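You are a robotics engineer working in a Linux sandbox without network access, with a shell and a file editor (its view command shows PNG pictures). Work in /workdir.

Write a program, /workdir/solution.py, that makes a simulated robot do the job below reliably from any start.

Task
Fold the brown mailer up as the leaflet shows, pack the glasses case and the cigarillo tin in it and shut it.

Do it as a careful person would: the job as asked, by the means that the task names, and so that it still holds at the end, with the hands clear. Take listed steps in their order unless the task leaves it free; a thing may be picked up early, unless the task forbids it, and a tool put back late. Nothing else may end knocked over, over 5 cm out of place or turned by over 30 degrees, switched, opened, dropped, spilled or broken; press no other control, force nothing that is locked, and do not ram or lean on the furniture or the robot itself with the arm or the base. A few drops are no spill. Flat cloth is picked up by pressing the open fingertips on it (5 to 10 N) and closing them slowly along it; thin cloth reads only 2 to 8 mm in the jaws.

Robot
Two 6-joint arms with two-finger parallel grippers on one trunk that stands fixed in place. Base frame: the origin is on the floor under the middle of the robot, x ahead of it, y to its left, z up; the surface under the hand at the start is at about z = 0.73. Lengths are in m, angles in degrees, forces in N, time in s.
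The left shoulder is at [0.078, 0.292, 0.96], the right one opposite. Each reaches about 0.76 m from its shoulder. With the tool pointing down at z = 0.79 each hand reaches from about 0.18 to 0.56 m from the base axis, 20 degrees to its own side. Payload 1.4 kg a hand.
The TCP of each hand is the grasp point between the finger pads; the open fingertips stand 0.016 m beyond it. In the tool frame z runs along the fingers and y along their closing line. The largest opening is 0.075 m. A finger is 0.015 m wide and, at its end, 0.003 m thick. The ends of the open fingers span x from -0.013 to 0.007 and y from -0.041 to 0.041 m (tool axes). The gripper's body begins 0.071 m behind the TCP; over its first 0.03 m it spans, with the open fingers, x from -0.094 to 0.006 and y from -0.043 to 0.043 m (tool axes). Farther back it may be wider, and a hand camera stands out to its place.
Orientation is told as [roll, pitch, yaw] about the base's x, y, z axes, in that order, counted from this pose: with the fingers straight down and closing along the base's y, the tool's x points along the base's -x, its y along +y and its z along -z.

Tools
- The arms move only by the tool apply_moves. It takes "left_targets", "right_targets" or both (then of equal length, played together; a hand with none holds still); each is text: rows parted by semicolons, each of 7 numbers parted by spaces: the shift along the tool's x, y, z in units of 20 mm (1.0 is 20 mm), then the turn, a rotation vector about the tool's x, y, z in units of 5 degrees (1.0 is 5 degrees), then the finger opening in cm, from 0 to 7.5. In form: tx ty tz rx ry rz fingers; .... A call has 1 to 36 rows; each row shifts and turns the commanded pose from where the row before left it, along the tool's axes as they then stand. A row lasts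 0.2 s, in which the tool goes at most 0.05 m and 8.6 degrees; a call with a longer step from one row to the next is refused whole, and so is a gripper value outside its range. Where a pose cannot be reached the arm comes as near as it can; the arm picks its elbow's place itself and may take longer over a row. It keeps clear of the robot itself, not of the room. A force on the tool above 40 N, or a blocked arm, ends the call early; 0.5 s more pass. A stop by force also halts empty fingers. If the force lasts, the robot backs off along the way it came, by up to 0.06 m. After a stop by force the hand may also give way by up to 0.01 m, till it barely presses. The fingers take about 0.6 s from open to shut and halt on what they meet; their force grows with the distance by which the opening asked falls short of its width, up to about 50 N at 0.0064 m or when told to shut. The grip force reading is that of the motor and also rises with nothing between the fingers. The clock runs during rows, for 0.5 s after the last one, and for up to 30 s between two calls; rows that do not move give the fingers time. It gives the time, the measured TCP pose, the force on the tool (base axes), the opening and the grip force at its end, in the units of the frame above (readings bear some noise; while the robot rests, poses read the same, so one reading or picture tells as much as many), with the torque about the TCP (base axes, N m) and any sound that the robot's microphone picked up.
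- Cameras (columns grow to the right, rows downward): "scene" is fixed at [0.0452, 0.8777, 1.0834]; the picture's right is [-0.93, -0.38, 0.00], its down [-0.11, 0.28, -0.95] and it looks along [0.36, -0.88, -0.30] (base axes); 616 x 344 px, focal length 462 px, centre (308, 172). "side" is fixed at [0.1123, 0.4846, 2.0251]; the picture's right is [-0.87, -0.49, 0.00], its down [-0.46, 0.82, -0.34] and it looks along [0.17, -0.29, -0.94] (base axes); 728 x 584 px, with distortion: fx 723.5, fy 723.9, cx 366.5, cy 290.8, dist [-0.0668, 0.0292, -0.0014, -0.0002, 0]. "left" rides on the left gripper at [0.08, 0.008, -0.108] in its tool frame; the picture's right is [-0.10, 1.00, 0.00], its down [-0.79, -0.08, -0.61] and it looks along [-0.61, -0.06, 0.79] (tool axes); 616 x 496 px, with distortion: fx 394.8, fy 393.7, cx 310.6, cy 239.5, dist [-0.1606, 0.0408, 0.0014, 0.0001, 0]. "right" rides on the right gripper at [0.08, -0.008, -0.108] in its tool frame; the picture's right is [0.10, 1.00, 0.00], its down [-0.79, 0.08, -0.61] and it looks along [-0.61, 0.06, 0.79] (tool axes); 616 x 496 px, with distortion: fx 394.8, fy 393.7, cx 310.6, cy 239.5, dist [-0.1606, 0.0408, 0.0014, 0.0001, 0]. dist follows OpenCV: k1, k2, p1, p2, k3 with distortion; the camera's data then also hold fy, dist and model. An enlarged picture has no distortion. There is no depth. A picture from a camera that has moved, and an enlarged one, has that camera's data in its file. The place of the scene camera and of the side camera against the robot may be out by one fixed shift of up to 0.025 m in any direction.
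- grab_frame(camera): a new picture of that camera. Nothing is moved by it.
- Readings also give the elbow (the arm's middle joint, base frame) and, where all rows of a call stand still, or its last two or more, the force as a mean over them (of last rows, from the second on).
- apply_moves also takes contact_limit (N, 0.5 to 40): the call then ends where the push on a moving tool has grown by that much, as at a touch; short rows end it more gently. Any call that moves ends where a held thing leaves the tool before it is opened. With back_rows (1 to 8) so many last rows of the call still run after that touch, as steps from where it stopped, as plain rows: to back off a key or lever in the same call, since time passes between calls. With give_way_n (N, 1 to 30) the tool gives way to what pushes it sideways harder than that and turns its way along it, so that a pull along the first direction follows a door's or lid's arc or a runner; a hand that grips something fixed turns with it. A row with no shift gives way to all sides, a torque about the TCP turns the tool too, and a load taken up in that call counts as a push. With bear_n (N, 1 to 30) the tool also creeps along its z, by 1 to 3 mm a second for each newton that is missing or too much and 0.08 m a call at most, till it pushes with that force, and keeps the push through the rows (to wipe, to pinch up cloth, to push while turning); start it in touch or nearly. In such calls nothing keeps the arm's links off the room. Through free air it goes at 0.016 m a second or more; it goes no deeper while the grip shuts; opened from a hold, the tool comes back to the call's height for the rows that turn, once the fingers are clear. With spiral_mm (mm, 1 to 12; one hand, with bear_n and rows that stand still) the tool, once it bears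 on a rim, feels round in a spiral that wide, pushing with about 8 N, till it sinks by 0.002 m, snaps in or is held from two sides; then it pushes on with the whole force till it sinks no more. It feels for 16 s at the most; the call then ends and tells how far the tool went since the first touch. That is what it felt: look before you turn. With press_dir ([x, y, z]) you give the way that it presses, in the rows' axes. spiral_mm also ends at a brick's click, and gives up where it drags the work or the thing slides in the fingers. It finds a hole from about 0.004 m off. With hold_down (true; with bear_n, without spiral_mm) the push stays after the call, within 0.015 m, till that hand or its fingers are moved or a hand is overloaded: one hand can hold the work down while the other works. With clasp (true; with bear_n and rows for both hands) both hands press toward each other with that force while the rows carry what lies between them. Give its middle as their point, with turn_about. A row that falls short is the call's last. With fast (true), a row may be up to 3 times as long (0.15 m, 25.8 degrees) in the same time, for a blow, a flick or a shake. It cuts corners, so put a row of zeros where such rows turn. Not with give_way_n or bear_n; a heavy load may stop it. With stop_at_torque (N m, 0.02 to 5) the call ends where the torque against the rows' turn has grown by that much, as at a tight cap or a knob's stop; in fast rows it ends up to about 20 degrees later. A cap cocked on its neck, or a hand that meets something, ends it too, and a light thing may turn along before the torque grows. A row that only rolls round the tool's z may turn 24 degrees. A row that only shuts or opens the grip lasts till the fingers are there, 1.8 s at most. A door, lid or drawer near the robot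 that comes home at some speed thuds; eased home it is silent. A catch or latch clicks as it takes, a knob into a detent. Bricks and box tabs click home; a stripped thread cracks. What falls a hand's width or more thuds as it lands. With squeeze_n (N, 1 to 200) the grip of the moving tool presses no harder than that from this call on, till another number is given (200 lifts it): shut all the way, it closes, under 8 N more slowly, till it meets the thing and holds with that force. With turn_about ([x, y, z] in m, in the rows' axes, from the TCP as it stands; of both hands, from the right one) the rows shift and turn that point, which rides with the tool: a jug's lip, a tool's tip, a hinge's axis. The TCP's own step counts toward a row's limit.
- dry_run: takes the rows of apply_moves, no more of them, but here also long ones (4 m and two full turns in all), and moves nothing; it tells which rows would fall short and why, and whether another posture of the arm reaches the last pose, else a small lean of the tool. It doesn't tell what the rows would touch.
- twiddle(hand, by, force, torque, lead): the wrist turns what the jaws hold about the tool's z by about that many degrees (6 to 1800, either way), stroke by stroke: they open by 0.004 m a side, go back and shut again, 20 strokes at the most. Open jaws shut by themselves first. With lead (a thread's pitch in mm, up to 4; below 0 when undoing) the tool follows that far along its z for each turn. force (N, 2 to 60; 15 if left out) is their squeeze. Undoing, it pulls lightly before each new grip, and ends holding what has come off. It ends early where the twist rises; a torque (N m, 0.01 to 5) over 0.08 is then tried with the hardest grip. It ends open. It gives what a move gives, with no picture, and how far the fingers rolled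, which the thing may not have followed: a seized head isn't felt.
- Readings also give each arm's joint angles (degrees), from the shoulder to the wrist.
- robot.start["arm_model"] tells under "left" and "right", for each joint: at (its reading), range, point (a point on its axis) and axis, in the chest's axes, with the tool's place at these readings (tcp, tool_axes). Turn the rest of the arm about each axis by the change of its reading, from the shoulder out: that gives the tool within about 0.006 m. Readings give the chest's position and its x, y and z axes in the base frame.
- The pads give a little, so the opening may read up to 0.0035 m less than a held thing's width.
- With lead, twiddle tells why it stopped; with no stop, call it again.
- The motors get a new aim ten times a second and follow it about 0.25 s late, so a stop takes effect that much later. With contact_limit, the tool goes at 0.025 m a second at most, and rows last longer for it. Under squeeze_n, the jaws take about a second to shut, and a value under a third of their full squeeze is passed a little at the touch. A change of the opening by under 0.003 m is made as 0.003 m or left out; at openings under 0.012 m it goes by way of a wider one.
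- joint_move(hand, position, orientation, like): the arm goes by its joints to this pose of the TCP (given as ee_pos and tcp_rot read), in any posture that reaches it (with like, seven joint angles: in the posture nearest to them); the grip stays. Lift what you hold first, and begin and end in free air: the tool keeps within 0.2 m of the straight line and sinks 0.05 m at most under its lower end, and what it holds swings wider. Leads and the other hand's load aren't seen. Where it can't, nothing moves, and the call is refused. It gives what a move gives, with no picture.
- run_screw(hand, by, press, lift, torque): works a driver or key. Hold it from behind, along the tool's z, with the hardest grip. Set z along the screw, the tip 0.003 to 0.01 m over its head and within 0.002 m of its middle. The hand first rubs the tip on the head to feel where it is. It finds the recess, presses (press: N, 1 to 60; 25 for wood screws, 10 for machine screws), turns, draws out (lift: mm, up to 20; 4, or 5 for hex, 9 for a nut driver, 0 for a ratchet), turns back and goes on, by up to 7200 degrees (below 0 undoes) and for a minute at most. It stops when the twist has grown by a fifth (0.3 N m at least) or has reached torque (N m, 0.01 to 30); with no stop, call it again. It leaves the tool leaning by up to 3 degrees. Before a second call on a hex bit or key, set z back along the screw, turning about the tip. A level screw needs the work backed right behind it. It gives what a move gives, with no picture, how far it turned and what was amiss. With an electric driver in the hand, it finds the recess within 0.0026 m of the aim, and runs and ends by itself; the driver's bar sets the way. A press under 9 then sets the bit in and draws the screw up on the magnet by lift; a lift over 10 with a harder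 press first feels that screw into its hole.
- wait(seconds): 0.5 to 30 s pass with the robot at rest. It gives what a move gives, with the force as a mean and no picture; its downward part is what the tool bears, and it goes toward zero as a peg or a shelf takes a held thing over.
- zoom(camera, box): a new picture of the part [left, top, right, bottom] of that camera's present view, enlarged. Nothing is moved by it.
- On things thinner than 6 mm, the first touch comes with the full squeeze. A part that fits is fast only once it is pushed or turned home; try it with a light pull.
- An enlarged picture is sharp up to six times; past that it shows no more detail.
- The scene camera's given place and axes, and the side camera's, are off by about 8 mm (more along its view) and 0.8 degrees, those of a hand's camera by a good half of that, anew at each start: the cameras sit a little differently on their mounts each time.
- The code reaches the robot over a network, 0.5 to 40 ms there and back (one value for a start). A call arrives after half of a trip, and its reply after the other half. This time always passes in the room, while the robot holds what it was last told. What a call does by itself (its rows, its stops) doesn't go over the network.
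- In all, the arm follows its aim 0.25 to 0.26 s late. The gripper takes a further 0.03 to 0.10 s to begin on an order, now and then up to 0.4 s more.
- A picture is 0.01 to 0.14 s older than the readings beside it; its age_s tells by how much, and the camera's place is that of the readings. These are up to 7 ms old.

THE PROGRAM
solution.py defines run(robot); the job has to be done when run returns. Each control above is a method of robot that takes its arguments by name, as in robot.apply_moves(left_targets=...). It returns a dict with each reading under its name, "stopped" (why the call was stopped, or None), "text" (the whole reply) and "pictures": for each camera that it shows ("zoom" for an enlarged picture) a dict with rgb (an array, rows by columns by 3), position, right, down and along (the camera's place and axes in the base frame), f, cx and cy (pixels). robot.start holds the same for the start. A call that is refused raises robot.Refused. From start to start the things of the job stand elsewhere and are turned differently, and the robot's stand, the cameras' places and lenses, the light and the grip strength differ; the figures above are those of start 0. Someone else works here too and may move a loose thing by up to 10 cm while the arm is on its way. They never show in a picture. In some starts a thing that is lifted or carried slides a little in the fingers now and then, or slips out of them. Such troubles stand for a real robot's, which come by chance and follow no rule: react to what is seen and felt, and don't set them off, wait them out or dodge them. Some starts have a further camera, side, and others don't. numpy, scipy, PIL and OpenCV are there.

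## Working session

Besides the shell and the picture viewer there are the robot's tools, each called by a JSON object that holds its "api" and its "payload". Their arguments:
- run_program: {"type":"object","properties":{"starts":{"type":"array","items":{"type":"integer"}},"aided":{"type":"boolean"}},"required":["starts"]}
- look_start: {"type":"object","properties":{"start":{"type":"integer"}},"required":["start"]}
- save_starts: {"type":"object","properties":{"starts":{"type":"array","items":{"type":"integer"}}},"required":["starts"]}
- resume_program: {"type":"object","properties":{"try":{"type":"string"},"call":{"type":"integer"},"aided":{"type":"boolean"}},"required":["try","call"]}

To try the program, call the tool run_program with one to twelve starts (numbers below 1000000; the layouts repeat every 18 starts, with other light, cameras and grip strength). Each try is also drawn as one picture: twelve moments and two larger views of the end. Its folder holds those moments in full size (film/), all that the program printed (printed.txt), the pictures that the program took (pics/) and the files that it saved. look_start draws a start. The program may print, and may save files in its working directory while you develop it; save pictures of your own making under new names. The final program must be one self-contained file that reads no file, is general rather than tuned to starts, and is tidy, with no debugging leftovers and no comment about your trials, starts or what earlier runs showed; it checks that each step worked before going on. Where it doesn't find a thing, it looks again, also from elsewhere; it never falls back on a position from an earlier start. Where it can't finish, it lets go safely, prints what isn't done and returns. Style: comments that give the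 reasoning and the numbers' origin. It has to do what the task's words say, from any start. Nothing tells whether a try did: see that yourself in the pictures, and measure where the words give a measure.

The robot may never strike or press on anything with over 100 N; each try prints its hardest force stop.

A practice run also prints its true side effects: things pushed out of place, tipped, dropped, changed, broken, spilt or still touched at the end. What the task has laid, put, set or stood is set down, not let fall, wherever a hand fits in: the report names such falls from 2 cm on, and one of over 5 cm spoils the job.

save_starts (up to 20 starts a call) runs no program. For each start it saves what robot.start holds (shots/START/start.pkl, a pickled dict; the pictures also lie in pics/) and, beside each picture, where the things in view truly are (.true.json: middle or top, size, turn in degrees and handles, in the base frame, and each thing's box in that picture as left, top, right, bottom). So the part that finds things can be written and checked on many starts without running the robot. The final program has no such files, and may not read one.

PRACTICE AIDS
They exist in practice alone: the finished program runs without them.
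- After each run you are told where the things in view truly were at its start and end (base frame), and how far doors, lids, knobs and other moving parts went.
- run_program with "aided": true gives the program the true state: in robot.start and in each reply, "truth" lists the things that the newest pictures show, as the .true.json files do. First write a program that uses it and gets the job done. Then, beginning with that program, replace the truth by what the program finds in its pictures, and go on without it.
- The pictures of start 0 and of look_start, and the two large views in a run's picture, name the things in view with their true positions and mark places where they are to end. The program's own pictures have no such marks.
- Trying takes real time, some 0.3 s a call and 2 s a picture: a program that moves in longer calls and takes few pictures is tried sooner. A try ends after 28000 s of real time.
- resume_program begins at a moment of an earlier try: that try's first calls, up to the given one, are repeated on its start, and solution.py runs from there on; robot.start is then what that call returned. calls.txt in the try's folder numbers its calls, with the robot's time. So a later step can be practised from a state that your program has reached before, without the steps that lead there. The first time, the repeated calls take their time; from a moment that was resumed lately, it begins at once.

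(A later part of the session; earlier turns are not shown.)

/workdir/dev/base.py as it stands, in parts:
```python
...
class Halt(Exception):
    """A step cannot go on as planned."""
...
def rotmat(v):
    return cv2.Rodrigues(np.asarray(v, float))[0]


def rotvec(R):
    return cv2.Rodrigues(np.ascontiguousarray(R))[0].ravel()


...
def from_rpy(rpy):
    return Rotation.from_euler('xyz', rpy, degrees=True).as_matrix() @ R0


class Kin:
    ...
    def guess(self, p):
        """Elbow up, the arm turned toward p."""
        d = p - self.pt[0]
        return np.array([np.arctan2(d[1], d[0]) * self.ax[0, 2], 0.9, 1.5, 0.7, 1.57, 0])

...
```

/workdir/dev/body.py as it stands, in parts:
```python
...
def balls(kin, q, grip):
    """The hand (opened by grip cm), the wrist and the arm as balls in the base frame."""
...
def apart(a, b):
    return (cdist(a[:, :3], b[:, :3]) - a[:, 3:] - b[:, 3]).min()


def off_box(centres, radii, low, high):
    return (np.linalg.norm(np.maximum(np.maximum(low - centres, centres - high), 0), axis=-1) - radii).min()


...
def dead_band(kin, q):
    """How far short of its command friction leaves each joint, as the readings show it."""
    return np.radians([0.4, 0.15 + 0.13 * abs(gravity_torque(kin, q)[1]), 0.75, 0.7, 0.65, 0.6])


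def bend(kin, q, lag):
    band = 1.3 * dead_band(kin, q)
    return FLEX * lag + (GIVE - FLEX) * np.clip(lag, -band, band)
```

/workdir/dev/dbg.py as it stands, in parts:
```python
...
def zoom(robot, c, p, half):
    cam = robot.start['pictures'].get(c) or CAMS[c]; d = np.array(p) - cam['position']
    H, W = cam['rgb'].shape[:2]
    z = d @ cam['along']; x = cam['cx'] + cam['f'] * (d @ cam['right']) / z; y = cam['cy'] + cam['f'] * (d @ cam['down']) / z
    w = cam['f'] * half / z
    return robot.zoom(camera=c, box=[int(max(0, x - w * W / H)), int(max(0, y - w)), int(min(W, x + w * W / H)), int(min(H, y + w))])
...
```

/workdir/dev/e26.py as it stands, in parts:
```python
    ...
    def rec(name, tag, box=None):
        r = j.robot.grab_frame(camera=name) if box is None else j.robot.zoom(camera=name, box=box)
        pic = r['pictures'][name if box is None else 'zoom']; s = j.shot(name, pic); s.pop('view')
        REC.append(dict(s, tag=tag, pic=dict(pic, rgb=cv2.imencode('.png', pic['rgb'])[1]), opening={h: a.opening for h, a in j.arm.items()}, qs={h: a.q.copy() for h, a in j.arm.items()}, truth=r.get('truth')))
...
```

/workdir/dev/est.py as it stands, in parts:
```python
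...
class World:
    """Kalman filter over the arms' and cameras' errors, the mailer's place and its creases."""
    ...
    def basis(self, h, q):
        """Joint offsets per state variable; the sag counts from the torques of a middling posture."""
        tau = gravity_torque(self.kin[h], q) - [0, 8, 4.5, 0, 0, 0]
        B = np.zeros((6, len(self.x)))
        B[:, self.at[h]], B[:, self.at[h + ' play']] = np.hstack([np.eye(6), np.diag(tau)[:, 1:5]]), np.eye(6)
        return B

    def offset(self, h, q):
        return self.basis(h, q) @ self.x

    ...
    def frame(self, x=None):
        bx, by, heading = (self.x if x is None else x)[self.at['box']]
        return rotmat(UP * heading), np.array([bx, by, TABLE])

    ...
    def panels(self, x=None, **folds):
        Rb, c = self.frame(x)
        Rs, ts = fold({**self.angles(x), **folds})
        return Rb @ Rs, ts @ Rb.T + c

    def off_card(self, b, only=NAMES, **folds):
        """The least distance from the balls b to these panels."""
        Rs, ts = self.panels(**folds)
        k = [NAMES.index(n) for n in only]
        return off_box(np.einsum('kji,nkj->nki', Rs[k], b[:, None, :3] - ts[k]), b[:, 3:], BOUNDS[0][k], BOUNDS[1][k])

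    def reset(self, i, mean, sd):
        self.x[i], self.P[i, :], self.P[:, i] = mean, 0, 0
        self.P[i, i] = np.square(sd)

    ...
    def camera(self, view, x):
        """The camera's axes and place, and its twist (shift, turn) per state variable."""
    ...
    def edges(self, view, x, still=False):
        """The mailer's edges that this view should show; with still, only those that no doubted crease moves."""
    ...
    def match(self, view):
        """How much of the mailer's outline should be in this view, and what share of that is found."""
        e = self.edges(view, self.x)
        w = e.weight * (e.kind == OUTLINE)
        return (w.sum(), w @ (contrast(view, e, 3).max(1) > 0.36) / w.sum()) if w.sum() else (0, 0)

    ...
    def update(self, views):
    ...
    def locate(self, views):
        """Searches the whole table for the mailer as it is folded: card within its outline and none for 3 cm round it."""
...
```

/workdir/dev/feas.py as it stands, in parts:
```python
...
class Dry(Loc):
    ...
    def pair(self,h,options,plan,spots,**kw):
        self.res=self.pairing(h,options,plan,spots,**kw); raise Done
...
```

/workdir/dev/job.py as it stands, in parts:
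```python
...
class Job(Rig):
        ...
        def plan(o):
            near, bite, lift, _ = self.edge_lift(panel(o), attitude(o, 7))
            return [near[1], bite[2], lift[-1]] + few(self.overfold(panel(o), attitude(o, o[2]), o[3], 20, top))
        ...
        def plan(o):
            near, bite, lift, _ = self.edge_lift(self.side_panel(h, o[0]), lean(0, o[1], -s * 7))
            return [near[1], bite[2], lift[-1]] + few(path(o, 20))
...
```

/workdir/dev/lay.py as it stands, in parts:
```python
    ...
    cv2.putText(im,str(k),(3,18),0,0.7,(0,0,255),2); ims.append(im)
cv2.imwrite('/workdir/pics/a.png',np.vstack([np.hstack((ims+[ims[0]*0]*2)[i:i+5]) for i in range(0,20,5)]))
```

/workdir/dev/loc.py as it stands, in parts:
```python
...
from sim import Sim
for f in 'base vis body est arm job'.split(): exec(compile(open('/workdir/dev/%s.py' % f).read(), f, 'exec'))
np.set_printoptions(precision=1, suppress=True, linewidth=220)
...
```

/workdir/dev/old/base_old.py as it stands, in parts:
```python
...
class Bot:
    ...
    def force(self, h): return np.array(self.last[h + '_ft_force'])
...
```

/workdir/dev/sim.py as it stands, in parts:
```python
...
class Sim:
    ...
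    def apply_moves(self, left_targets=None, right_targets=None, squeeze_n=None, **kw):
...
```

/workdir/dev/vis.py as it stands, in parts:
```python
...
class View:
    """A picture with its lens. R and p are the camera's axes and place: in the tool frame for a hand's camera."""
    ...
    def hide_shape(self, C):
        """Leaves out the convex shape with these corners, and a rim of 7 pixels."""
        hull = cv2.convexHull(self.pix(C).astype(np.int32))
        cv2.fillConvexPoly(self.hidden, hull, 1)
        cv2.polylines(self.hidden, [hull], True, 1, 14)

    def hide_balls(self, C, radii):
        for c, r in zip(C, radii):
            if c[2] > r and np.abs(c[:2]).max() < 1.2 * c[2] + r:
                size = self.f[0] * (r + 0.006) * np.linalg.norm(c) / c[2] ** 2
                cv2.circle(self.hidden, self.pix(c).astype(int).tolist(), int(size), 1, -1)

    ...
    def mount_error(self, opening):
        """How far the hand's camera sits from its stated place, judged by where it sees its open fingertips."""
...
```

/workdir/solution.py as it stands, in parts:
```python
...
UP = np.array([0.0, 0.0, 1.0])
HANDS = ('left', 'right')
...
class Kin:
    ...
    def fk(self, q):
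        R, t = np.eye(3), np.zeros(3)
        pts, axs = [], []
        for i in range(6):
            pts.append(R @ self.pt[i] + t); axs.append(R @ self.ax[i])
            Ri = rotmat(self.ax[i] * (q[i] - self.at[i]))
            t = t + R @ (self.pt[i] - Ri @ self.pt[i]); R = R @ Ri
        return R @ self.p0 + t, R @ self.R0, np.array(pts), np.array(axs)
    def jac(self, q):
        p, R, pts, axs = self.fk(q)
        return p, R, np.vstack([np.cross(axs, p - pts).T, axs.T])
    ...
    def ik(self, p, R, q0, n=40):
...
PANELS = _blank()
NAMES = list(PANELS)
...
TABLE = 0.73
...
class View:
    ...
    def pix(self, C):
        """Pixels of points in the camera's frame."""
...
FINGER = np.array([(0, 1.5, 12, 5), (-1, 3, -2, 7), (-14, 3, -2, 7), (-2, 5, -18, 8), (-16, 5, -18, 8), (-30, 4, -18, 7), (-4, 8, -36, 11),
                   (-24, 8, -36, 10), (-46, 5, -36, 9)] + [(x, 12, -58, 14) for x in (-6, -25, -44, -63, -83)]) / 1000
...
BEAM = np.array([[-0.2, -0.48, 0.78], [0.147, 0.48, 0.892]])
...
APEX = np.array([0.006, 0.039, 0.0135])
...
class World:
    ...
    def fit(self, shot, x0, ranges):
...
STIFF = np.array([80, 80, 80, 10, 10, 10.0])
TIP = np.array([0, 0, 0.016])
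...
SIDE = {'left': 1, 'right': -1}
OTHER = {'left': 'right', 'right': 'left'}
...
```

```bash
cd /workdir/dev; cat > arm.py <<'EOF'


# ---------------------------------------------------------------- moving and looking

FREE = np.zeros(6)
Way = namedtuple('Way', 'p R grip force', defaults=[FREE])  # true pose, opening (cm), and the force and torque to give there
Sweep = namedtuple('Sweep', 'spare true ordered')  # room to spare (m); the arm's balls where it is and where it is told to be


class Lost(Halt):
    """The mailer is not where it was."""


def gap(a, b):
    """Room between the arms. The robot refuses commands that come too close, so the commanded poses count too."""
    if a.true is None or b.true is None:
        return 1.0
    return min(apart(a.true, b.true) - 0.008, apart(a.ordered, b.ordered) - 0.012)


def slack(w, up=0.0):
    return w._replace(p=w.p + UP * up, force=FREE)


def between(a, b, t):
    return Way(a.p + (b.p - a.p) * t, a.R @ rotmat(rotvec(a.R.T @ b.R) * t), b.grip, a.force + (b.force - a.force) * t)


def row_count(a, b, step, deg):
    angle = np.degrees(np.linalg.norm(rotvec(a.R.T @ b.R)))
    return int(np.ceil(max(np.linalg.norm(b.p - a.p) / step, angle / deg, np.linalg.norm(b.force - a.force) / 3, 0.5)))


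def fill(first, ways, step, deg):
    """Way points at most step metres, deg degrees and 3 N apart."""
    out = []
    for a, b in zip([first] + ways, ways):
        n = row_count(a, b, step, deg)
        out += [between(a, b, (i + 1) / n) for i in range(n)]
    return out


class Arm:
    """Keeps apart where the hand should truly be (aim), what the robot was told (cmd), and what it reads."""

    def __init__(self, name, start, world):
        self.name, self.world, self.kin = name, world, world.kin[name]
        self.sync(start)

    def sync(self, reply):
        """At the start and after a stop, the command is the pose that is read."""
        h = self.name
        grip = float(np.clip(reply[h + '_opening'] * 100, 0, 7.5))
        self.cmd, self.play = Way(np.array(reply[h + '_ee_pos']), from_rpy(reply[h + '_tcp_rot']), grip), np.zeros(6)
        self.read(reply)
        self.q_aim = self.q_true()
        self.aim = Way(*self.true(), grip)

    def read(self, reply):
        h = self.name
        self.p_read, self.R_read = np.array(reply[h + '_ee_pos']), from_rpy(reply[h + '_tcp_rot'])
        q = np.radians(np.delete(reply[h + '_joint angles'], 2))
        self.q = self.kin.ik(self.p_read, self.R_read, q, 3)[0]  # the pose has more digits than the angles
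        self.lag = self.q - self.kin.ik(self.cmd.p, self.cmd.R, self.q, 8)[0]
        self.opening = reply[h + '_opening']

    def q_true(self):
        return self.q + bend(self.kin, self.q, self.lag) + self.world.offset(self.name, self.q)

    def true(self):
        return self.kin.fk(self.q_true())[:2]

    def body(self):
        return Sweep(1, *[balls(self.kin, q, self.aim.grip) for q in (self.q_aim, self.order(self.q_aim, self.aim.force))])

    def order(self, q, force, play=0):
        """The joint angles to command so that the arm truly stands at q and gives this force."""
        lead = play + self.kin.jac(q)[2].T @ force / STIFF
        return q - self.world.offset(self.name, q - self.world.offset(self.name, q)) + lead + bend(self.kin, q, lead)

    def target(self):
        q = self.order(self.q_aim, self.aim.force, self.play)
        return Way(*self.kin.fk(np.clip(q, self.kin.lim[:, 0] + 0.01, self.kin.lim[:, 1] - 0.01))[:2], self.aim.grip)

    def command(self, way):
        """Takes this way point as the aim and gives the pose to command. Each joint is led by its friction band."""
        q, err = self.kin.ik(way.p, way.R, self.q_aim)
        if err > 0.004:
            raise Halt('the %s arm cannot reach %s' % (self.name, np.round(way.p, 3)))
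        band = dead_band(self.kin, q)
        self.play = np.clip(self.play + 4 * (q - self.q_aim), -band, band)
        self.aim, self.q_aim = way, q
        return self.target()

    def row(self, way):
        a, self.cmd = self.cmd, way
        return ' '.join('%.5f' % x for x in [*(a.R.T @ (way.p - a.p) / 0.02), *(np.degrees(rotvec(a.R.T @ way.R)) / 5), way.grip])


class Rig:
    """Both arms and the cameras: moves, room checks, detours and pictures."""

    def __init__(self, robot):
        self.robot, self.heard = robot, ''
        start = robot.start
        self.world = World({h: Kin(start['arm_model'][h], np.array(start['chest position'])) for h in HANDS})
        self.arm = {h: Arm(h, start, self.world) for h in HANDS}
        self.scene = View('scene', start['pictures']['scene'])

    def to_base(self, at):
        Rb, c = self.world.frame()
        return c + Rb @ at / 1000

    def to_box(self, p):
        Rb, c = self.world.frame()
        return (p - c) @ Rb * 1000

    def nudged(self, w, by):
        """The way point shifted by so many mm along the box's axes, with no force."""
        return w._replace(p=w.p + self.world.frame()[0] @ by / 1000, force=FREE)

    def way(self, at, R, grip, force=(0, 0, 0), pad=0, tip=None):
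        """The way point that puts the fingertips' lowest corner at a place of the box frame, pushing there with this force.

        pad = 1 or -1 names one finger's pad instead of the middle; tip names any other point of the tool."""
        Rb = self.world.frame()[0]
        if tip is None:
            tip = TIP + [np.clip(-0.04 * R[2, 0], -0.005, 0.004), pad * grip / 200, 0]
        return Way(self.to_base(at) - Rb @ R @ tip, Rb @ R, grip, np.r_[Rb @ force, Rb @ np.cross(R @ tip, force)])

    def send(self, cmds, carrying=False, **options):
        todo = [{h: c[min(i, len(c) - 1)] for h, c in cmds.items()} for i in range(max(map(len, cmds.values())))]
        while todo:
            rows, at = [], {h: self.arm[h].cmd for h in HANDS}
            for then in todo:
                n = max(row_count(at[h], then[h], 0.049, 8.5) for h in then)
                rows += [{h: between(at[h], then[h], (k + 1) / n) for h in then} for k in range(n)]
                at = then
            idle = {h: self.arm[h].cmd for h in HANDS if h not in rows[0]}
            targets = {h + '_targets': ';'.join(self.arm[h].row(r[h]) for r in rows[:36]) for h in rows[0]}
            reply = self.robot.apply_moves(**targets, **options)
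            self.heard += reply['text']
            for arm in self.arm.values():
                arm.read(reply)
            todo = rows[36:]
            why = reply['stopped'] or ''.join(line for line in reply['text'].split('\n') if 'out of reach' in line)
            if 'left the tool' in why and not carrying:
                # Card that slides between the jaws passes for a lost load; the stop has reset both commands.
                for arm in self.arm.values():
                    arm.cmd = Way(arm.p_read, arm.R_read, arm.cmd.grip)
                todo = [{**idle, **r} for r in rows[int(re.search(r'row (\d+)', why).group(1)) - 1:]]
            elif why:
                for arm in self.arm.values():
                    arm.sync(reply)
                raise Halt(why)

    def move(self, ways, step=0.025, deg=7, rest=0, **options):
        """Takes each hand along its way points, step metres or deg degrees a row, and stays for rest rows."""
        cmds = {}
        for h, path in ways.items():
            arm = self.arm[h]
            out = [arm.command(w) for w in fill(arm.aim, path, step, deg)]
            cmds[h] = out + out[-1:] * rest
        self.send(cmds, **options)

    def settle(self, h, tolerance=0.0015, **options):
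        """Nudges the joints that friction has left short of their aim, and leaves the others' commands as they are."""
        arm = self.arm[h]
        for _ in range(4):
            p, R = arm.true()
            if np.linalg.norm(p - arm.aim.p) < tolerance and np.linalg.norm(rotvec(R.T @ arm.aim.R)) < 0.03:
                return
            short, band = arm.q_aim - arm.q_true(), dead_band(arm.kin, arm.q_aim)
            matters = (np.linalg.norm(arm.kin.jac(arm.q_aim)[2][:3] * short, axis=0) > tolerance * 0.4) | (np.abs(short) > 0.015)
            push = np.sign(short) * np.maximum(-arm.lag * np.sign(short), 0.8 * band)
            arm.play = np.where(matters, np.clip(push, -2 * band, 2 * band), -arm.lag - short / (1 + GIVE))
            self.send({h: [arm.target()]}, **options)

    def sweep(self, h, ways, off=(), load=None):
        """Where the arm would be along these way points, and its least room to its joints' ends, the beam and the table.

        off names panels that the arm must keep off; load gives the balls, in the tool frame, of what it carries."""
        arm = self.arm[h]
        kin, spare, bodies = arm.kin, 1.0, []
        q = kin.guess(ways[0].p)
        for w in ways:
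            q, err = kin.ik(w.p, w.R, q)
            if err > 0.001:
                return Sweep(-1 - err, None, None)
            both = q, arm.order(q, w.force)
            bodies.append([balls(kin, x, w.grip) for x in both])
            for x, b in zip(both, bodies[-1]):
                # Near its stretched end the elbow is too stiff to push gently. A degree of room counts as 2 mm.
                ends = np.degrees([x - kin.lim[:, 0], kin.lim[:, 1] - x]) - [[0, 0, 20, 2, 2, 1], [0, 0, 6, 2, 2, 1]]
                spare = min(spare, ends.min() * 0.002, off_box(b[:, :3], b[:, 3], *BEAM) - 0.008)
            b = bodies[-1][0]
            spare = min(spare, (b[2 * len(FINGER):, 2] - b[2 * len(FINGER):, 3]).min() - TABLE + 0.005)
            if off:  # the balls bulge by some 8 mm, which a hand at work may use up
                spare = min(spare, self.world.off_card(b, off) + 0.008 * (off is not NAMES))
            if load is not None:
                spare = min(spare, self.world.off_card(np.column_stack([w.p + load[:, :3] @ w.R.T, load[:, 3]])))
        return Sweep(spare, *[np.vstack(b) for b in zip(*bodies)])

    def room(self, h, ways, **checks):
        s = self.sweep(h, ways, **checks)
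        return min(s.spare, gap(s, self.arm[OTHER[h]].body()))

    def best(self, h, options, plan, least=-0.006, **checks):
        """The first option whose plan leaves 15 mm to spare, else the roomiest."""
        found = []
        for option in options:
            found.append(self.room(h, plan(option), **checks))
            if found[-1] > 0.015:
                break
        if max(found) < least:
            raise Halt('the %s arm has no room to work' % h)
        return options[np.argmax(found)]

    def swing(self, h, a, b):
        """Way points between a and b. A wide turn goes joint by joint: the shorter way round may cross the wrist's stop."""
        kin = self.arm[h].kin
        if np.linalg.norm(rotvec(a.R.T @ b.R)) < 1.5:
            return []
        qa, qb = [kin.ik(w.p, w.R, kin.guess(w.p))[0] for w in (a, b)]
        return [Way(*kin.fk(qa + (qb - qa) * t)[:2], b.grip) for t in (0.25, 0.5, 0.75)]

    def travel(self, h, to, load=None):
        """Through free air, by the shortest detour that keeps off the card and the other arm."""
        start = slack(self.arm[h].aim)
        back, aside, grip = -self.world.frame()[0][:, 0], V * SIDE[h], min(start.grip, to.grip)

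        def spare(a, b):
            return self.room(h, [a] + fill(a, self.swing(h, a, b) + [b], 0.02, 12), off=NAMES, load=load)

        def exits(w):
            """Places near w (cm up, back, aside, rearward), the room missing on the way there, and the room to keep from there on."""
            shifts = [(0, 0, 0, 0), (5, 0, 0, 0), (10, 0, 0, 0), (0, 0, 0, 6), (0, 0, 0, 12), (5, 5, 0, 0), (10, 6, 0, 0),
                      (0, 0, 10, 0), (4, 0, 10, 0), (10, 0, 10, 0), (16, 0, 6, 0), (8, 0, 20, 0)]
            ends = [Way(w.p + np.array(k) / 100 @ [UP, back, aside, -w.R[:, 2]], w.R, grip if any(k) else w.grip) for k in shifts]
            need = min(0.012, spare(w, w) - 0.001)
            return [(e, spare(w, e) - need, min(0.012, spare(e, e) - 0.001)) for e in ends]

        def length(pair):
            return np.linalg.norm(np.diff([start.p, pair[0][0].p, pair[1][0].p, to.p], axis=0), axis=1).sum()

        best, route = -0.012, None
        for (a, lack_a, need_a), (b, lack_b, need_b) in sorted(product(exits(start), exits(to)), key=length):
            if min(lack_a, lack_b) > best:
                score = min(lack_a, lack_b, spare(a, b) - max(0.003, min(need_a, need_b)))
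                if score > best:
                    best, route = score, [a] + self.swing(h, a, b) + [b, to]
                if score >= 0:
                    break
        if route is None:
            raise Halt('there is no free way for the %s arm' % h)
        self.move({h: route}, step=0.04, deg=8, carrying=load is not None)

    def view(self, name):
        """A new picture with the robot itself masked out; the scene camera's is enlarged on the mailer."""
        if name in HANDS:
            return self.masked(View(name, self.robot.grab_frame(camera=name)['pictures'][name]))
        Rs, ts = self.world.panels()
        corners = np.vstack([p.outline @ R[:, :2].T + t for R, t, p in zip(Rs, ts, PANELS.values())])
        px, size = self.scene.pix((corners - self.scene.p) @ self.scene.R), self.scene.size
        half = size * min(0.5, ((np.ptp(px, axis=0) / 2 + 30) / size).max())
        middle = np.clip((px.min(0) + px.max(0)) / 2, half, size - half)
        box = np.r_[middle - half, middle + half].astype(int).tolist()
        return self.masked(View(name, self.robot.zoom(camera=name, box=box)['pictures']['zoom']))

    def masked(self, view):
        if view.name in HANDS:
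            arm = self.arm[view.name]
            view.R, view.p = arm.R_read.T @ view.R, arm.R_read.T @ (view.p - arm.p_read)
            view.q, view.bend = arm.q, bend(arm.kin, arm.q, arm.lag)
            g = arm.opening / 2
            finger = np.array([(0.006, g, 0.016), (0.006, g + 0.003, 0.016), (0.006, g + 0.024, -0.06), (0.006, g, -0.06),
                               (-0.094, g, -0.06), (-0.094, g + 0.024, -0.06)])
            palm = np.array(list(product((0.006, -0.094), (-0.065, 0.065), (-0.069, -0.09))))
            for shape in (finger, finger * [1, -1, 1], palm):
                view.hide_shape((shape - view.p - self.world.mount[view.name]) @ view.R)
        Rc, eye, _ = self.world.camera(view, self.world.x)
        for h, arm in self.arm.items():
            if h != view.name:
                b = balls(arm.kin, arm.q_true(), arm.opening * 100)
                view.hide_balls((b[:, :3] - eye) @ Rc, b[:, 3])
        return view
EOF
cat > rec.py <<'EOF'
import pickle,glob,sys,time
for f in 'base body vis est arm'.split(): exec(compile(open('/workdir/dev/%s.py' % f).read(), f, 'exec'))
np.set_printoptions(precision=1, suppress=True, linewidth=220)
def sheet(ims,cols,w,gamma=0.75):
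    ims=[cv2.resize(i,(w,i.shape[0]*w//i.shape[1]),interpolation=cv2.INTER_AREA) for i in ims]; h=max(i.shape[0] for i in ims)
    ims=[np.pad(i,((0,h-i.shape[0]),(0,0),(0,0))) for i in ims]; ims+=[ims[0]*0]*(-len(ims)%cols)
    im=np.vstack([np.hstack(ims[i:i+cols]) for i in range(0,len(ims),cols)])
    cv2.imwrite('/workdir/pics/a.png',(255*(np.clip(im[...,::-1],0,255)/255.)**gamma).astype(np.uint8))
def overlay(W,v,x=None,text=''):
    im=v.rgb.copy(); im[v.hidden>0]=im[v.hidden>0]*0.7+[0,0,50]; im=np.clip(im,0,255).astype(np.uint8)
    e=W.edges(v,W.x if x is None else x)
    for p,k in zip(e.px,e.kind): cv2.circle(im,(int(p[0]*16),int(p[1]*16)),24,[(0,255,0),(255,0,255),(0,255,255)][k],-1,cv2.LINE_AA,4)
    cv2.putText(im,text,(4,22),0,0.8,(255,255,0),2)
    return im
EOF
cat > /tmp/v1.py <<'EOF'
exec(open('/workdir/dev/rec.py').read())
class R_: pass
def load(run):
    d=pickle.load(open(glob.glob('/workdir/runs/%s/rec.pkl'%run)[0],'rb'))
    for r in d['rec']: r['pic']['rgb']=cv2.imdecode(r['pic']['rgb'],1)
    rb=R_(); rb.start=dict(d['start'],pictures={'scene':[r for r in d['rec'] if r['name']=='scene'][0]['pic']})
    j=Rig(rb)
    def mk(r):
        for h,a in j.arm.items():
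            a.q=r['qs'][h]; a.opening=r['opening'][h]; a.lag=np.zeros(6)
        v=View(r['name'],r['pic'])
        if v.name in HANDS:
            a=j.arm[v.name]; a.R_read=v.R@r['R'].T; a.p_read=v.p-a.R_read@r['p']
        j.masked(v); v.bend=r.get('bend'); v.opening=r['opening'].get(v.name)
        return v
    tb=[t for t in d['start']['truth'] if t['name']=='brown mailer'][0]
    return j,d,mk,np.r_[tb['centre'][:2],np.radians(tb['yaw']+90)]
if __name__=='__main__':
  ims=[]
  for s in sys.argv[1:]:
    j,d,mk,T=load('047_start'+s); W=j.world
    err=lambda:(W.pose-T)*[1000,1000,57.3]
    vs=[mk(r) for r in d['rec'][:5]]
    t=time.time(); W.locate(vs); print(s,'locate %.1fs'%(time.time()-t),err(),np.sqrt(np.diag(W.P)[W.at['box']])*[1000,1000,57.3],[np.round(W.match(v),2) for v in vs])
    ims+=[overlay(W,v) for v in vs[2:]]
    cs=[mk(r) for r in d['rec'][5:]]
    for h in HANDS:
        m=[v.mount_error(v.opening) for v in cs if v.name==h]; print(h,[None if x is None else x*1000 for x in m]); m=[x for x in m if x is not None]
        if m: W.mount[h]=np.median(m,0)
    for v in cs:
        t=time.time(); W.update([v]); print('  ',v.name,'%.1fs'%(time.time()-t),err(),'%.0f %.2f'%W.match(v))
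    ims.append(overlay(W,v))
    print(np.sqrt(np.diag(W.P)[W.at['box']])*[1000,1000,57.3],np.degrees(W.x[W.at['left']]),np.degrees(W.x[W.at['right']]))
  sheet(ims,4,400)
EOF
python3 /tmp/v1.py 18 19 29 34
```

```text
18 locate 3.1s [12.  -2.4  0. ] [3.6 2.5 0.4] [array([112.6,   1. ]), array([59.4,  1. ]), array([206.9,   1. ]), array([144.3,   1. ]), array([162.2,   0.9])]
left [array([-0.1,  2. , 10.2]), array([-0.2,  1.3, 10.1]), None]
right [array([ 3.2,  4.1, -3.5]), array([ 3.5,  3.5, -3.2]), array([ 3.6,  5.3, -3.1])]
   left 0.1s [ 8.3 -1.6  0.3] 164 0.99
   left 0.1s [9.6 0.8 0.3] 166 0.74
   left 0.1s [8.7 0.7 0.3] 122 0.98
   right 0.1s [8.7 0.6 0.4] 240 0.95
   right 0.1s [7.9 0.1 0.4] 188 0.95
   right 0.1s [ 7.8 -0.2  0.4] 200 0.96
[2.6 1.6 0.3] [ 0.6 -1.4  2.3 -4.6  1.6 -2.3 -0.1  0.2 -0.7  1.1] [ 1.3  0.8 -1.2 -2.4  3.2  1.6  0.1  0.1  0.9  1.3]
19 locate 3.0s [-5.2  3.7  0.7] [3.8 2.5 0.4] [array([159.5,   1. ]), array([58.1,  1. ]), array([260.5,   1. ]), array([127.1,   0.9]), array([181.5,   0.9])]
left [array([0.5, 0.7, 1.4]), array([0.6, 0.3, 1.5]), None]
right [array([-2.1,  3.6,  3.1]), array([-2.2,  2.3,  3.2]), array([-1.7,  3.9,  3.6])]
   left 0.1s [-8.8  3.4  0.9] 196 0.99
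   left 0.1s [-10.6   5.    1. ] 172 0.97
   left 0.1s [-10.8   4.7   1. ] 155 1.00
   right 0.1s [-10.    5.8   1.1] 136 0.95
   right 0.1s [-8.9  7.1  1.3] 116 0.92
   right 0.1s [-9.   7.2  1.4] 124 0.98
[2.5 1.4 0.3] [-0.8  0.5  0.2  1.4  0.3  0.8 -0.1  0.2  0.6  1. ] [ 1.7  0.3  0.5 -3.   0.6  1.4  0.   0.1  0.6  1.5]
29 locate 3.2s [-9.1  8.8  1.4] [3.4 2.7 0.4] [array([115.6,   1. ]), array([138.,   1.]), array([194.1,   1. ]), array([211.8,   1. ]), array([116.7,   0.8])]
left [array([ 3.2,  1.4, -1.1]), None, array([ 3. ,  1.2, -0.8])]
right [array([ 1.2, -3.1, -4.5]), None, array([ 0.6, -2.8, -4.9])]
   left 0.1s [-14.4   9.4   1.9] 186 0.99
   left 0.1s [-14.4  10.    2. ] 193 0.97
   left 0.1s [-14.8  10.    2. ] 140 0.99
   right 0.1s [-13.7  10.4   2.2] 239 0.97
   right 0.1s [-13.   10.8   2.3] 202 0.97
   right 0.1s [-12.8  10.6   2.3] 161 0.98
[1.3 1.9 0.2] [-2.3  1.2 -0.3  5.6  0.6 -0.6 -0.1  0.2  1.   1.1] [ 2.2  1.  -1.1  0.9 -0.1 -2.3  0.   0.   0.5  0.6]
34 locate 3.0s [ 1.3 -4.7 -0.4] [3.4 3.2 0.4] [array([196.4,   0.9]), array([182.8,   1. ]), array([179.1,   0.9]), array([127.6,   0.9]), array([159.8,   0.9])]
left [array([ 5.6,  3.9, -4. ]), array([ 6.5,  3.5, -3.9]), array([ 5.5,  3.3, -3.9])]
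right [array([ 1.3, -1.5,  0.8]), array([ 2. , -2. ,  0.8]), array([ 1.1, -1.3,  1.3])]
   left 0.1s [ 2.2 -4.1 -0.5] 178 0.95
   left 0.1s [ 4.6 -3.2 -0.6] 186 0.98
   left 0.1s [ 5.2 -3.2 -0.7] 174 0.98
   right 0.1s [ 4.3 -4.9 -0.8] 150 0.88
   right 0.1s [ 4.3 -5.3 -0.8] 156 0.96
   right 0.1s [ 3.7 -6.5 -0.9] 138 0.96
[1.7 2.1 0.2] [ 1.1 -0.1 -0.5 -0.6  0.5  0.1  0.1  0.1  0.   1.1] [ 0.5  1.3 -1.8  1.9  4.1 -1.7  0.   0.1  1.   1.1]
```

```bash
cd /workdir/dev; cat >> rec.py <<'EOF'
import copy
def pnp(W,v):
    """camera pose relative to the box from this picture alone -> fingertip place (mm, box frame) and tool rotation in box frame"""
    Rc,eye,_=W.camera(v,W.x); u=copy.copy(v); u.name='scene'; u.R,u.p=Rc,eye
    x=W.x.copy(); x[W.at['scene']]=0; P=np.eye(len(x))*1e-12; P[W.at['scene'],W.at['scene']]=0.03**2
    x,P=W.fit([u],x,x,P,(6,4,3,3)); R2,e2,_=W.camera(u,x); Rb,c=W.frame()
    Rt=R2@(rotmat(W.x[W.at[v.name+' cam']])@v.R).T
    return (e2+R2@v.R.T@(APEX*[1,0,1]-v.p-W.mount[v.name])-c)@Rb*1000, Rb.T@Rt
def tip(W,v,x):
    x=x.copy(); p,R=W.kin[v.name].fk(v.q+v.bend+W.basis(v.name,v.q)@x)[:2]; Rb,c=W.frame(x)
    return (p+R@(APEX*[1,0,1])-c)@Rb*1000, Rb.T@R
EOF
cat > /tmp/v2.py <<'EOF'
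exec(open('/tmp/v1.py').read().split("if __name__")[0])
for s in sys.argv[1:]:
  for fix in (0,1):
    j,d,mk,T=load('047_start'+s); W=j.world
    err=lambda:(W.pose-T)*[1000,1000,57.3]
    cs=[mk(r) for r in d['rec'][5:]]
    for h in HANDS:
        m=[v.mount_error(v.opening) for v in cs if v.name==h]; m=[x for x in m if x is not None]
        if m: W.mount[h]=np.median(m,0)
    vs=[mk(r) for r in d['rec'][:5]]
    if fix: W.reset(W.at['box'],T,(1e-4,1e-4,1e-3))
    else: W.locate(vs[2:]); j2=load('047_start'+s)[0].world; j2.mount=W.mount; j2.reset(W.at['box'],W.pose,(.02,.02,.07)); W=j.world=j2
    print(s,fix)
    for v in vs+cs:
        x0=W.x.copy()
        if v.name in HANDS: x0[W.at[v.name+' play']]=0
        W.update([v])
        if v.name in HANDS:
            t,R=pnp(W,v); print('  ',v.name[0],err(),'pre',tip(W,v,x0)[0]-t,'post',tip(W,v,W.x)[0]-t,'play',np.degrees(W.x[W.at[v.name+' play']]),'%.0f %.2f'%W.match(v))
    print(np.degrees(W.x[W.at['left']]),np.degrees(W.x[W.at['right']]),np.degrees(W.x[W.at['left cam']]),np.degrees(W.x[W.at['right cam']]))
EOF
python3 /tmp/v2.py 29 19
```

```text
29 0
   l [-11.    9.1   0.4] pre [19.6  5.9  7.6] post [-0.3 -0.7 -5.2] play [-0.   0.   0.   0.1  0.  -0. ] 115 0.95
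   r [-9.8  6.1  0.4] pre [10.3 -8.7  1.2] post [ 3.1 -3.7 -1.3] play [ 0.  0.  0.  0. -0. -0.] 137 0.97
   l [-13.8   8.8   0.6] pre [-6.5 -0.8 -7.1] post [-2.  -1.7 -3.2] play [ 0.1  0.1 -0.  -0.  -0.2 -0. ] 194 0.97
   r [-11.4   7.5   1.2] pre [ 5.8 -3.9 -0. ] post [ 1.2 -0.9 -0.4] play [ 0.   0.   0.   0.  -0.2  0.1] 213 0.97
   l [-20.5   7.3   1.9] pre [ -2.8 -12.   -7.4] post [-0.1 -0.2 -0.5] play [-0.1 -0.   0.1  0.2  0.4 -0. ] 187 0.99
   l [-20.4   8.6   1.8] pre [-5.3 -0.8  0.6] post [-0.3 -0.   0.2] play [-0.1  0.1 -0.1 -0.3  0.3 -0.2] 193 0.97
   l [-20.7   9.1   1.8] pre [-1.9 -2.2 -1. ] post [-0.5  0.  -0.8] play [-0.1  0.  -0.1  0.   0.4 -0.1] 140 0.99
   r [-20.4   9.3   1.8] pre [ 1.1 -0.6  0.6] post [ 0.1 -0.2 -0.1] play [ 0.   0.   0.  -0.   0.1 -0. ] 239 0.97
   r [-18.6   9.8   2.2] pre [ 0.  -2.4 -0.6] post [ 0.2 -0.3 -0. ] play [ 0.1  0.1 -0.  -0.1  0.1 -0.2] 200 0.97
   r [-18.5   9.5   2.2] pre [0.5 2.  0.1] post [0.1 0.3 0.1] play [-0.  -0.1  0.1  0.2  0.2  0. ] 161 0.98
[-1.5  0.5  0.7  5.4  0.8  0.1 -0.1  0.2  0.8  1. ] [ 2.8 -0.   0.5  0.1  0.  -1.6 -0.   0.1  0.8  1. ] [-0.5 -0.1  0.1] [ 0.   0.2 -0. ]
29 1
   l [-0.  0.  0.] pre [0.6 7.7 8.7] post [-6.8  2.4 -5.7] play [0. 0. 0. 0. 0. 0.] 114 0.94
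   r [-0.  0. -0.] pre [-1.  -2.5  1.1] post [-0.2 -1.9 -1.6] play [ 0.  0. -0. -0.  0. -0.] 138 0.97
   l [-0.  0.  0.] pre [-13.9   1.3  -8.8] post [-9.2  0.2 -8. ] play [ 0.  -0.  -0.1 -0.  -0.4  0.1] 192 0.85
   r [-0.  0.  0.] pre [ 0.5 -0.1 -1.1] post [-0.3 -0.  -0.3] play [ 0.  -0.   0.   0.1 -0.2  0.1] 213 0.96
   l [-0.  0.  0.] pre [-11.1 -14.3 -15.2] post [ -6.8  -8.3 -14.5] play [-0.1 -0.  -0.1 -0.2  0.8  0. ] 176 0.42
   l [-0.  0.  0.] pre [-16.3 -11.1  -6.9] post [-5.  -5.1 -5.3] play [-0.2  0.  -0.2 -0.4  0.9 -0.2] 195 0.47
   l [-0.  0.  0.] pre [-8.3 -9.9 -5.6] post [ -2.8 -10.   -1.9] play [-0.  -0.2 -0.3 -0.3  0.2 -0. ] 148 0.20
   r [-0.  0.  0.] pre [-1.5  0.5 -1.2] post [-0.3 -0.1 -0.2] play [-0.  -0.  -0.   0.1  0.  -0.1] 239 0.97
   r [-0.  0.  0.] pre [-1.1  0.3  0.1] post [-0.1  0.   0. ] play [-0.   0.   0.  -0.   0.1 -0.3] 201 0.97
   r [-0.  0.  0.] pre [ 0.6  1.4 -0.8] post [ 0.2  0.1 -0.2] play [-0.  -0.1  0.1  0.2  0.1 -0. ] 161 0.98
[-1.1  2.7 -0.7  1.4 -0.5 -1.3 -0.2  0.3  0.8  0.9] [-0.1  0.7 -0.5  0.3 -0.  -2.1 -0.   0.1  0.8  1. ] [-0.1  0.8  0.3] [ 0.   0.1 -0.1]
19 0
   l [-7.   3.3 -0. ] pre [ 3.7 -2.9  6.4] post [-0.3  0.3 -0.2] play [-0.  0.  0.  0.  0.  0.] 159 0.97
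   r [-5.8  2.   1. ] pre [  1.5 -10.9  -2.6] post [ 0.5 -2.4  3.1] play [ 0. -0. -0. -0. -0.  0.] 58 0.98
   l [-8.4  3.4  1. ] pre [-0.4  2.  -1.8] post [-0.2  0.4 -0.3] play [ 0.  -0.  -0.   0.1 -0.   0. ] 261 0.98
   r [-6.8  3.4  1.1] pre [ 2.5 -5.5  5.7] post [ 0.3 -3.6  2.5] play [ 0.   0.   0.   0.   0.2 -0. ] 127 0.93
   l [-8.8  3.9  1.1] pre [-0.6  2.2 -2.6] post [-0.3  0.2 -0.7] play [-0.  -0.  -0.   0.1 -0.2  0.1] 197 0.99
   l [-10.5   5.2   1.1] pre [-1.   2.5  0.8] post [-0.2  0.4  0.4] play [ 0.   0.1 -0.  -0.1 -0.2  0.2] 172 0.96
   l [-10.5   5.2   1.1] pre [ 0.3 -0.7 -0.2] post [-0.1 -0.1 -0.2] play [-0.  -0.   0.   0.1  0.1 -0. ] 156 1.00
   r [-9.3  6.5  1.5] pre [ 2.3 -2.9  7. ] post [ 2.4 -2.3 -0.5] play [ 0.1  0.   0.  -0.1  0.1 -0.3] 137 0.95
   r [-8.2  7.8  1.8] pre [ 4.3 -1.1 -2.7] post [ 1.4  0.9 -1.1] play [ 0.1 -0.   0.  -0.   0.1 -0.1] 113 0.93
   r [-8.   7.8  1.9] pre [ 2.  -1.5 -0. ] post [ 1.7 -0.8 -0.4] play [ 0.1  0.   0.  -0.   0.1 -0.2] 125 0.98
[-0.9  0.5  0.1  1.5  0.5  1.2 -0.1  0.1  0.7  1. ] [ 1.6  0.4 -0.1 -2.8  0.4  1.   0.   0.1  0.7  1.1] [-0.   0.5 -0.2] [ 0.3 -0.  -0. ]
19 1
   l [-0.  0. -0.] pre [0.3 3.2 6.5] post [-0.8  2.1 -0.9] play [0. 0. 0. 0. 0. 0.] 160 0.97
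   r [-0.  0.  0.] pre [-3.4 -4.5 -2.7] post [ 1.3 -2.5  3. ] play [-0. -0. -0. -0. -0.  0.] 58 0.98
   l [-0.  0.  0.] pre [-2.2  2.8 -3.1] post [-0.5  1.2 -0.8] play [ 0.  -0.  -0.1  0.1 -0.  -0. ] 261 0.98
   r [-0.  0.  0.] pre [ 2.2 -4.9  5.8] post [ 0.7 -4.   3.5] play [ 0.   0.   0.   0.   0.1 -0. ] 127 0.93
   l [-0.  0.  0.] pre [-0.8  4.4 -4.3] post [-0.3  1.6 -2.7] play [ 0.  -0.1 -0.1  0.1 -0.4  0.1] 195 0.98
   l [-0.  0.  0.] pre [-1.5  4.2  0.7] post [-0.4  1.6  0.3] play [ 0.1  0.1 -0.  -0.1 -0.3  0.1] 171 0.98
   l [-0.  0.  0.] pre [ 0.4  1.4 -1.7] post [ 0.2  1.3 -1.6] play [ 0.  -0.  -0.   0.1  0.   0. ] 152 1.00
   r [-0.  0.  0.] pre [1. 0. 8.] post [ 2.3 -2.2  2. ] play [ 0.   0.   0.  -0.   0.2 -0.4] 138 0.93
   r [-0.  0.  0.] pre [ 1.9 -0.3 -1.7] post [ 2.6 -0.8  0.1] play [ 0.  -0.  -0.  -0.1  0.2 -0.3] 116 0.86
   r [-0.  0.  0.] pre [ 4.7 -2.5  1.9] post [ 4.4 -1.1  0.7] play [ 0.1  0.1  0.  -0.1  0.1 -0.1] 122 0.98
[ 1.   1.9 -1.3  1.2  0.2  1.2 -0.1  0.2  0.7  1. ] [ 0.4 -0.4  0.5 -1.8  0.4  1.3  0.1  0.1  0.6  1.1] [-0.1  0.5 -0.1] [ 0.2 -0.3  0. ]
```

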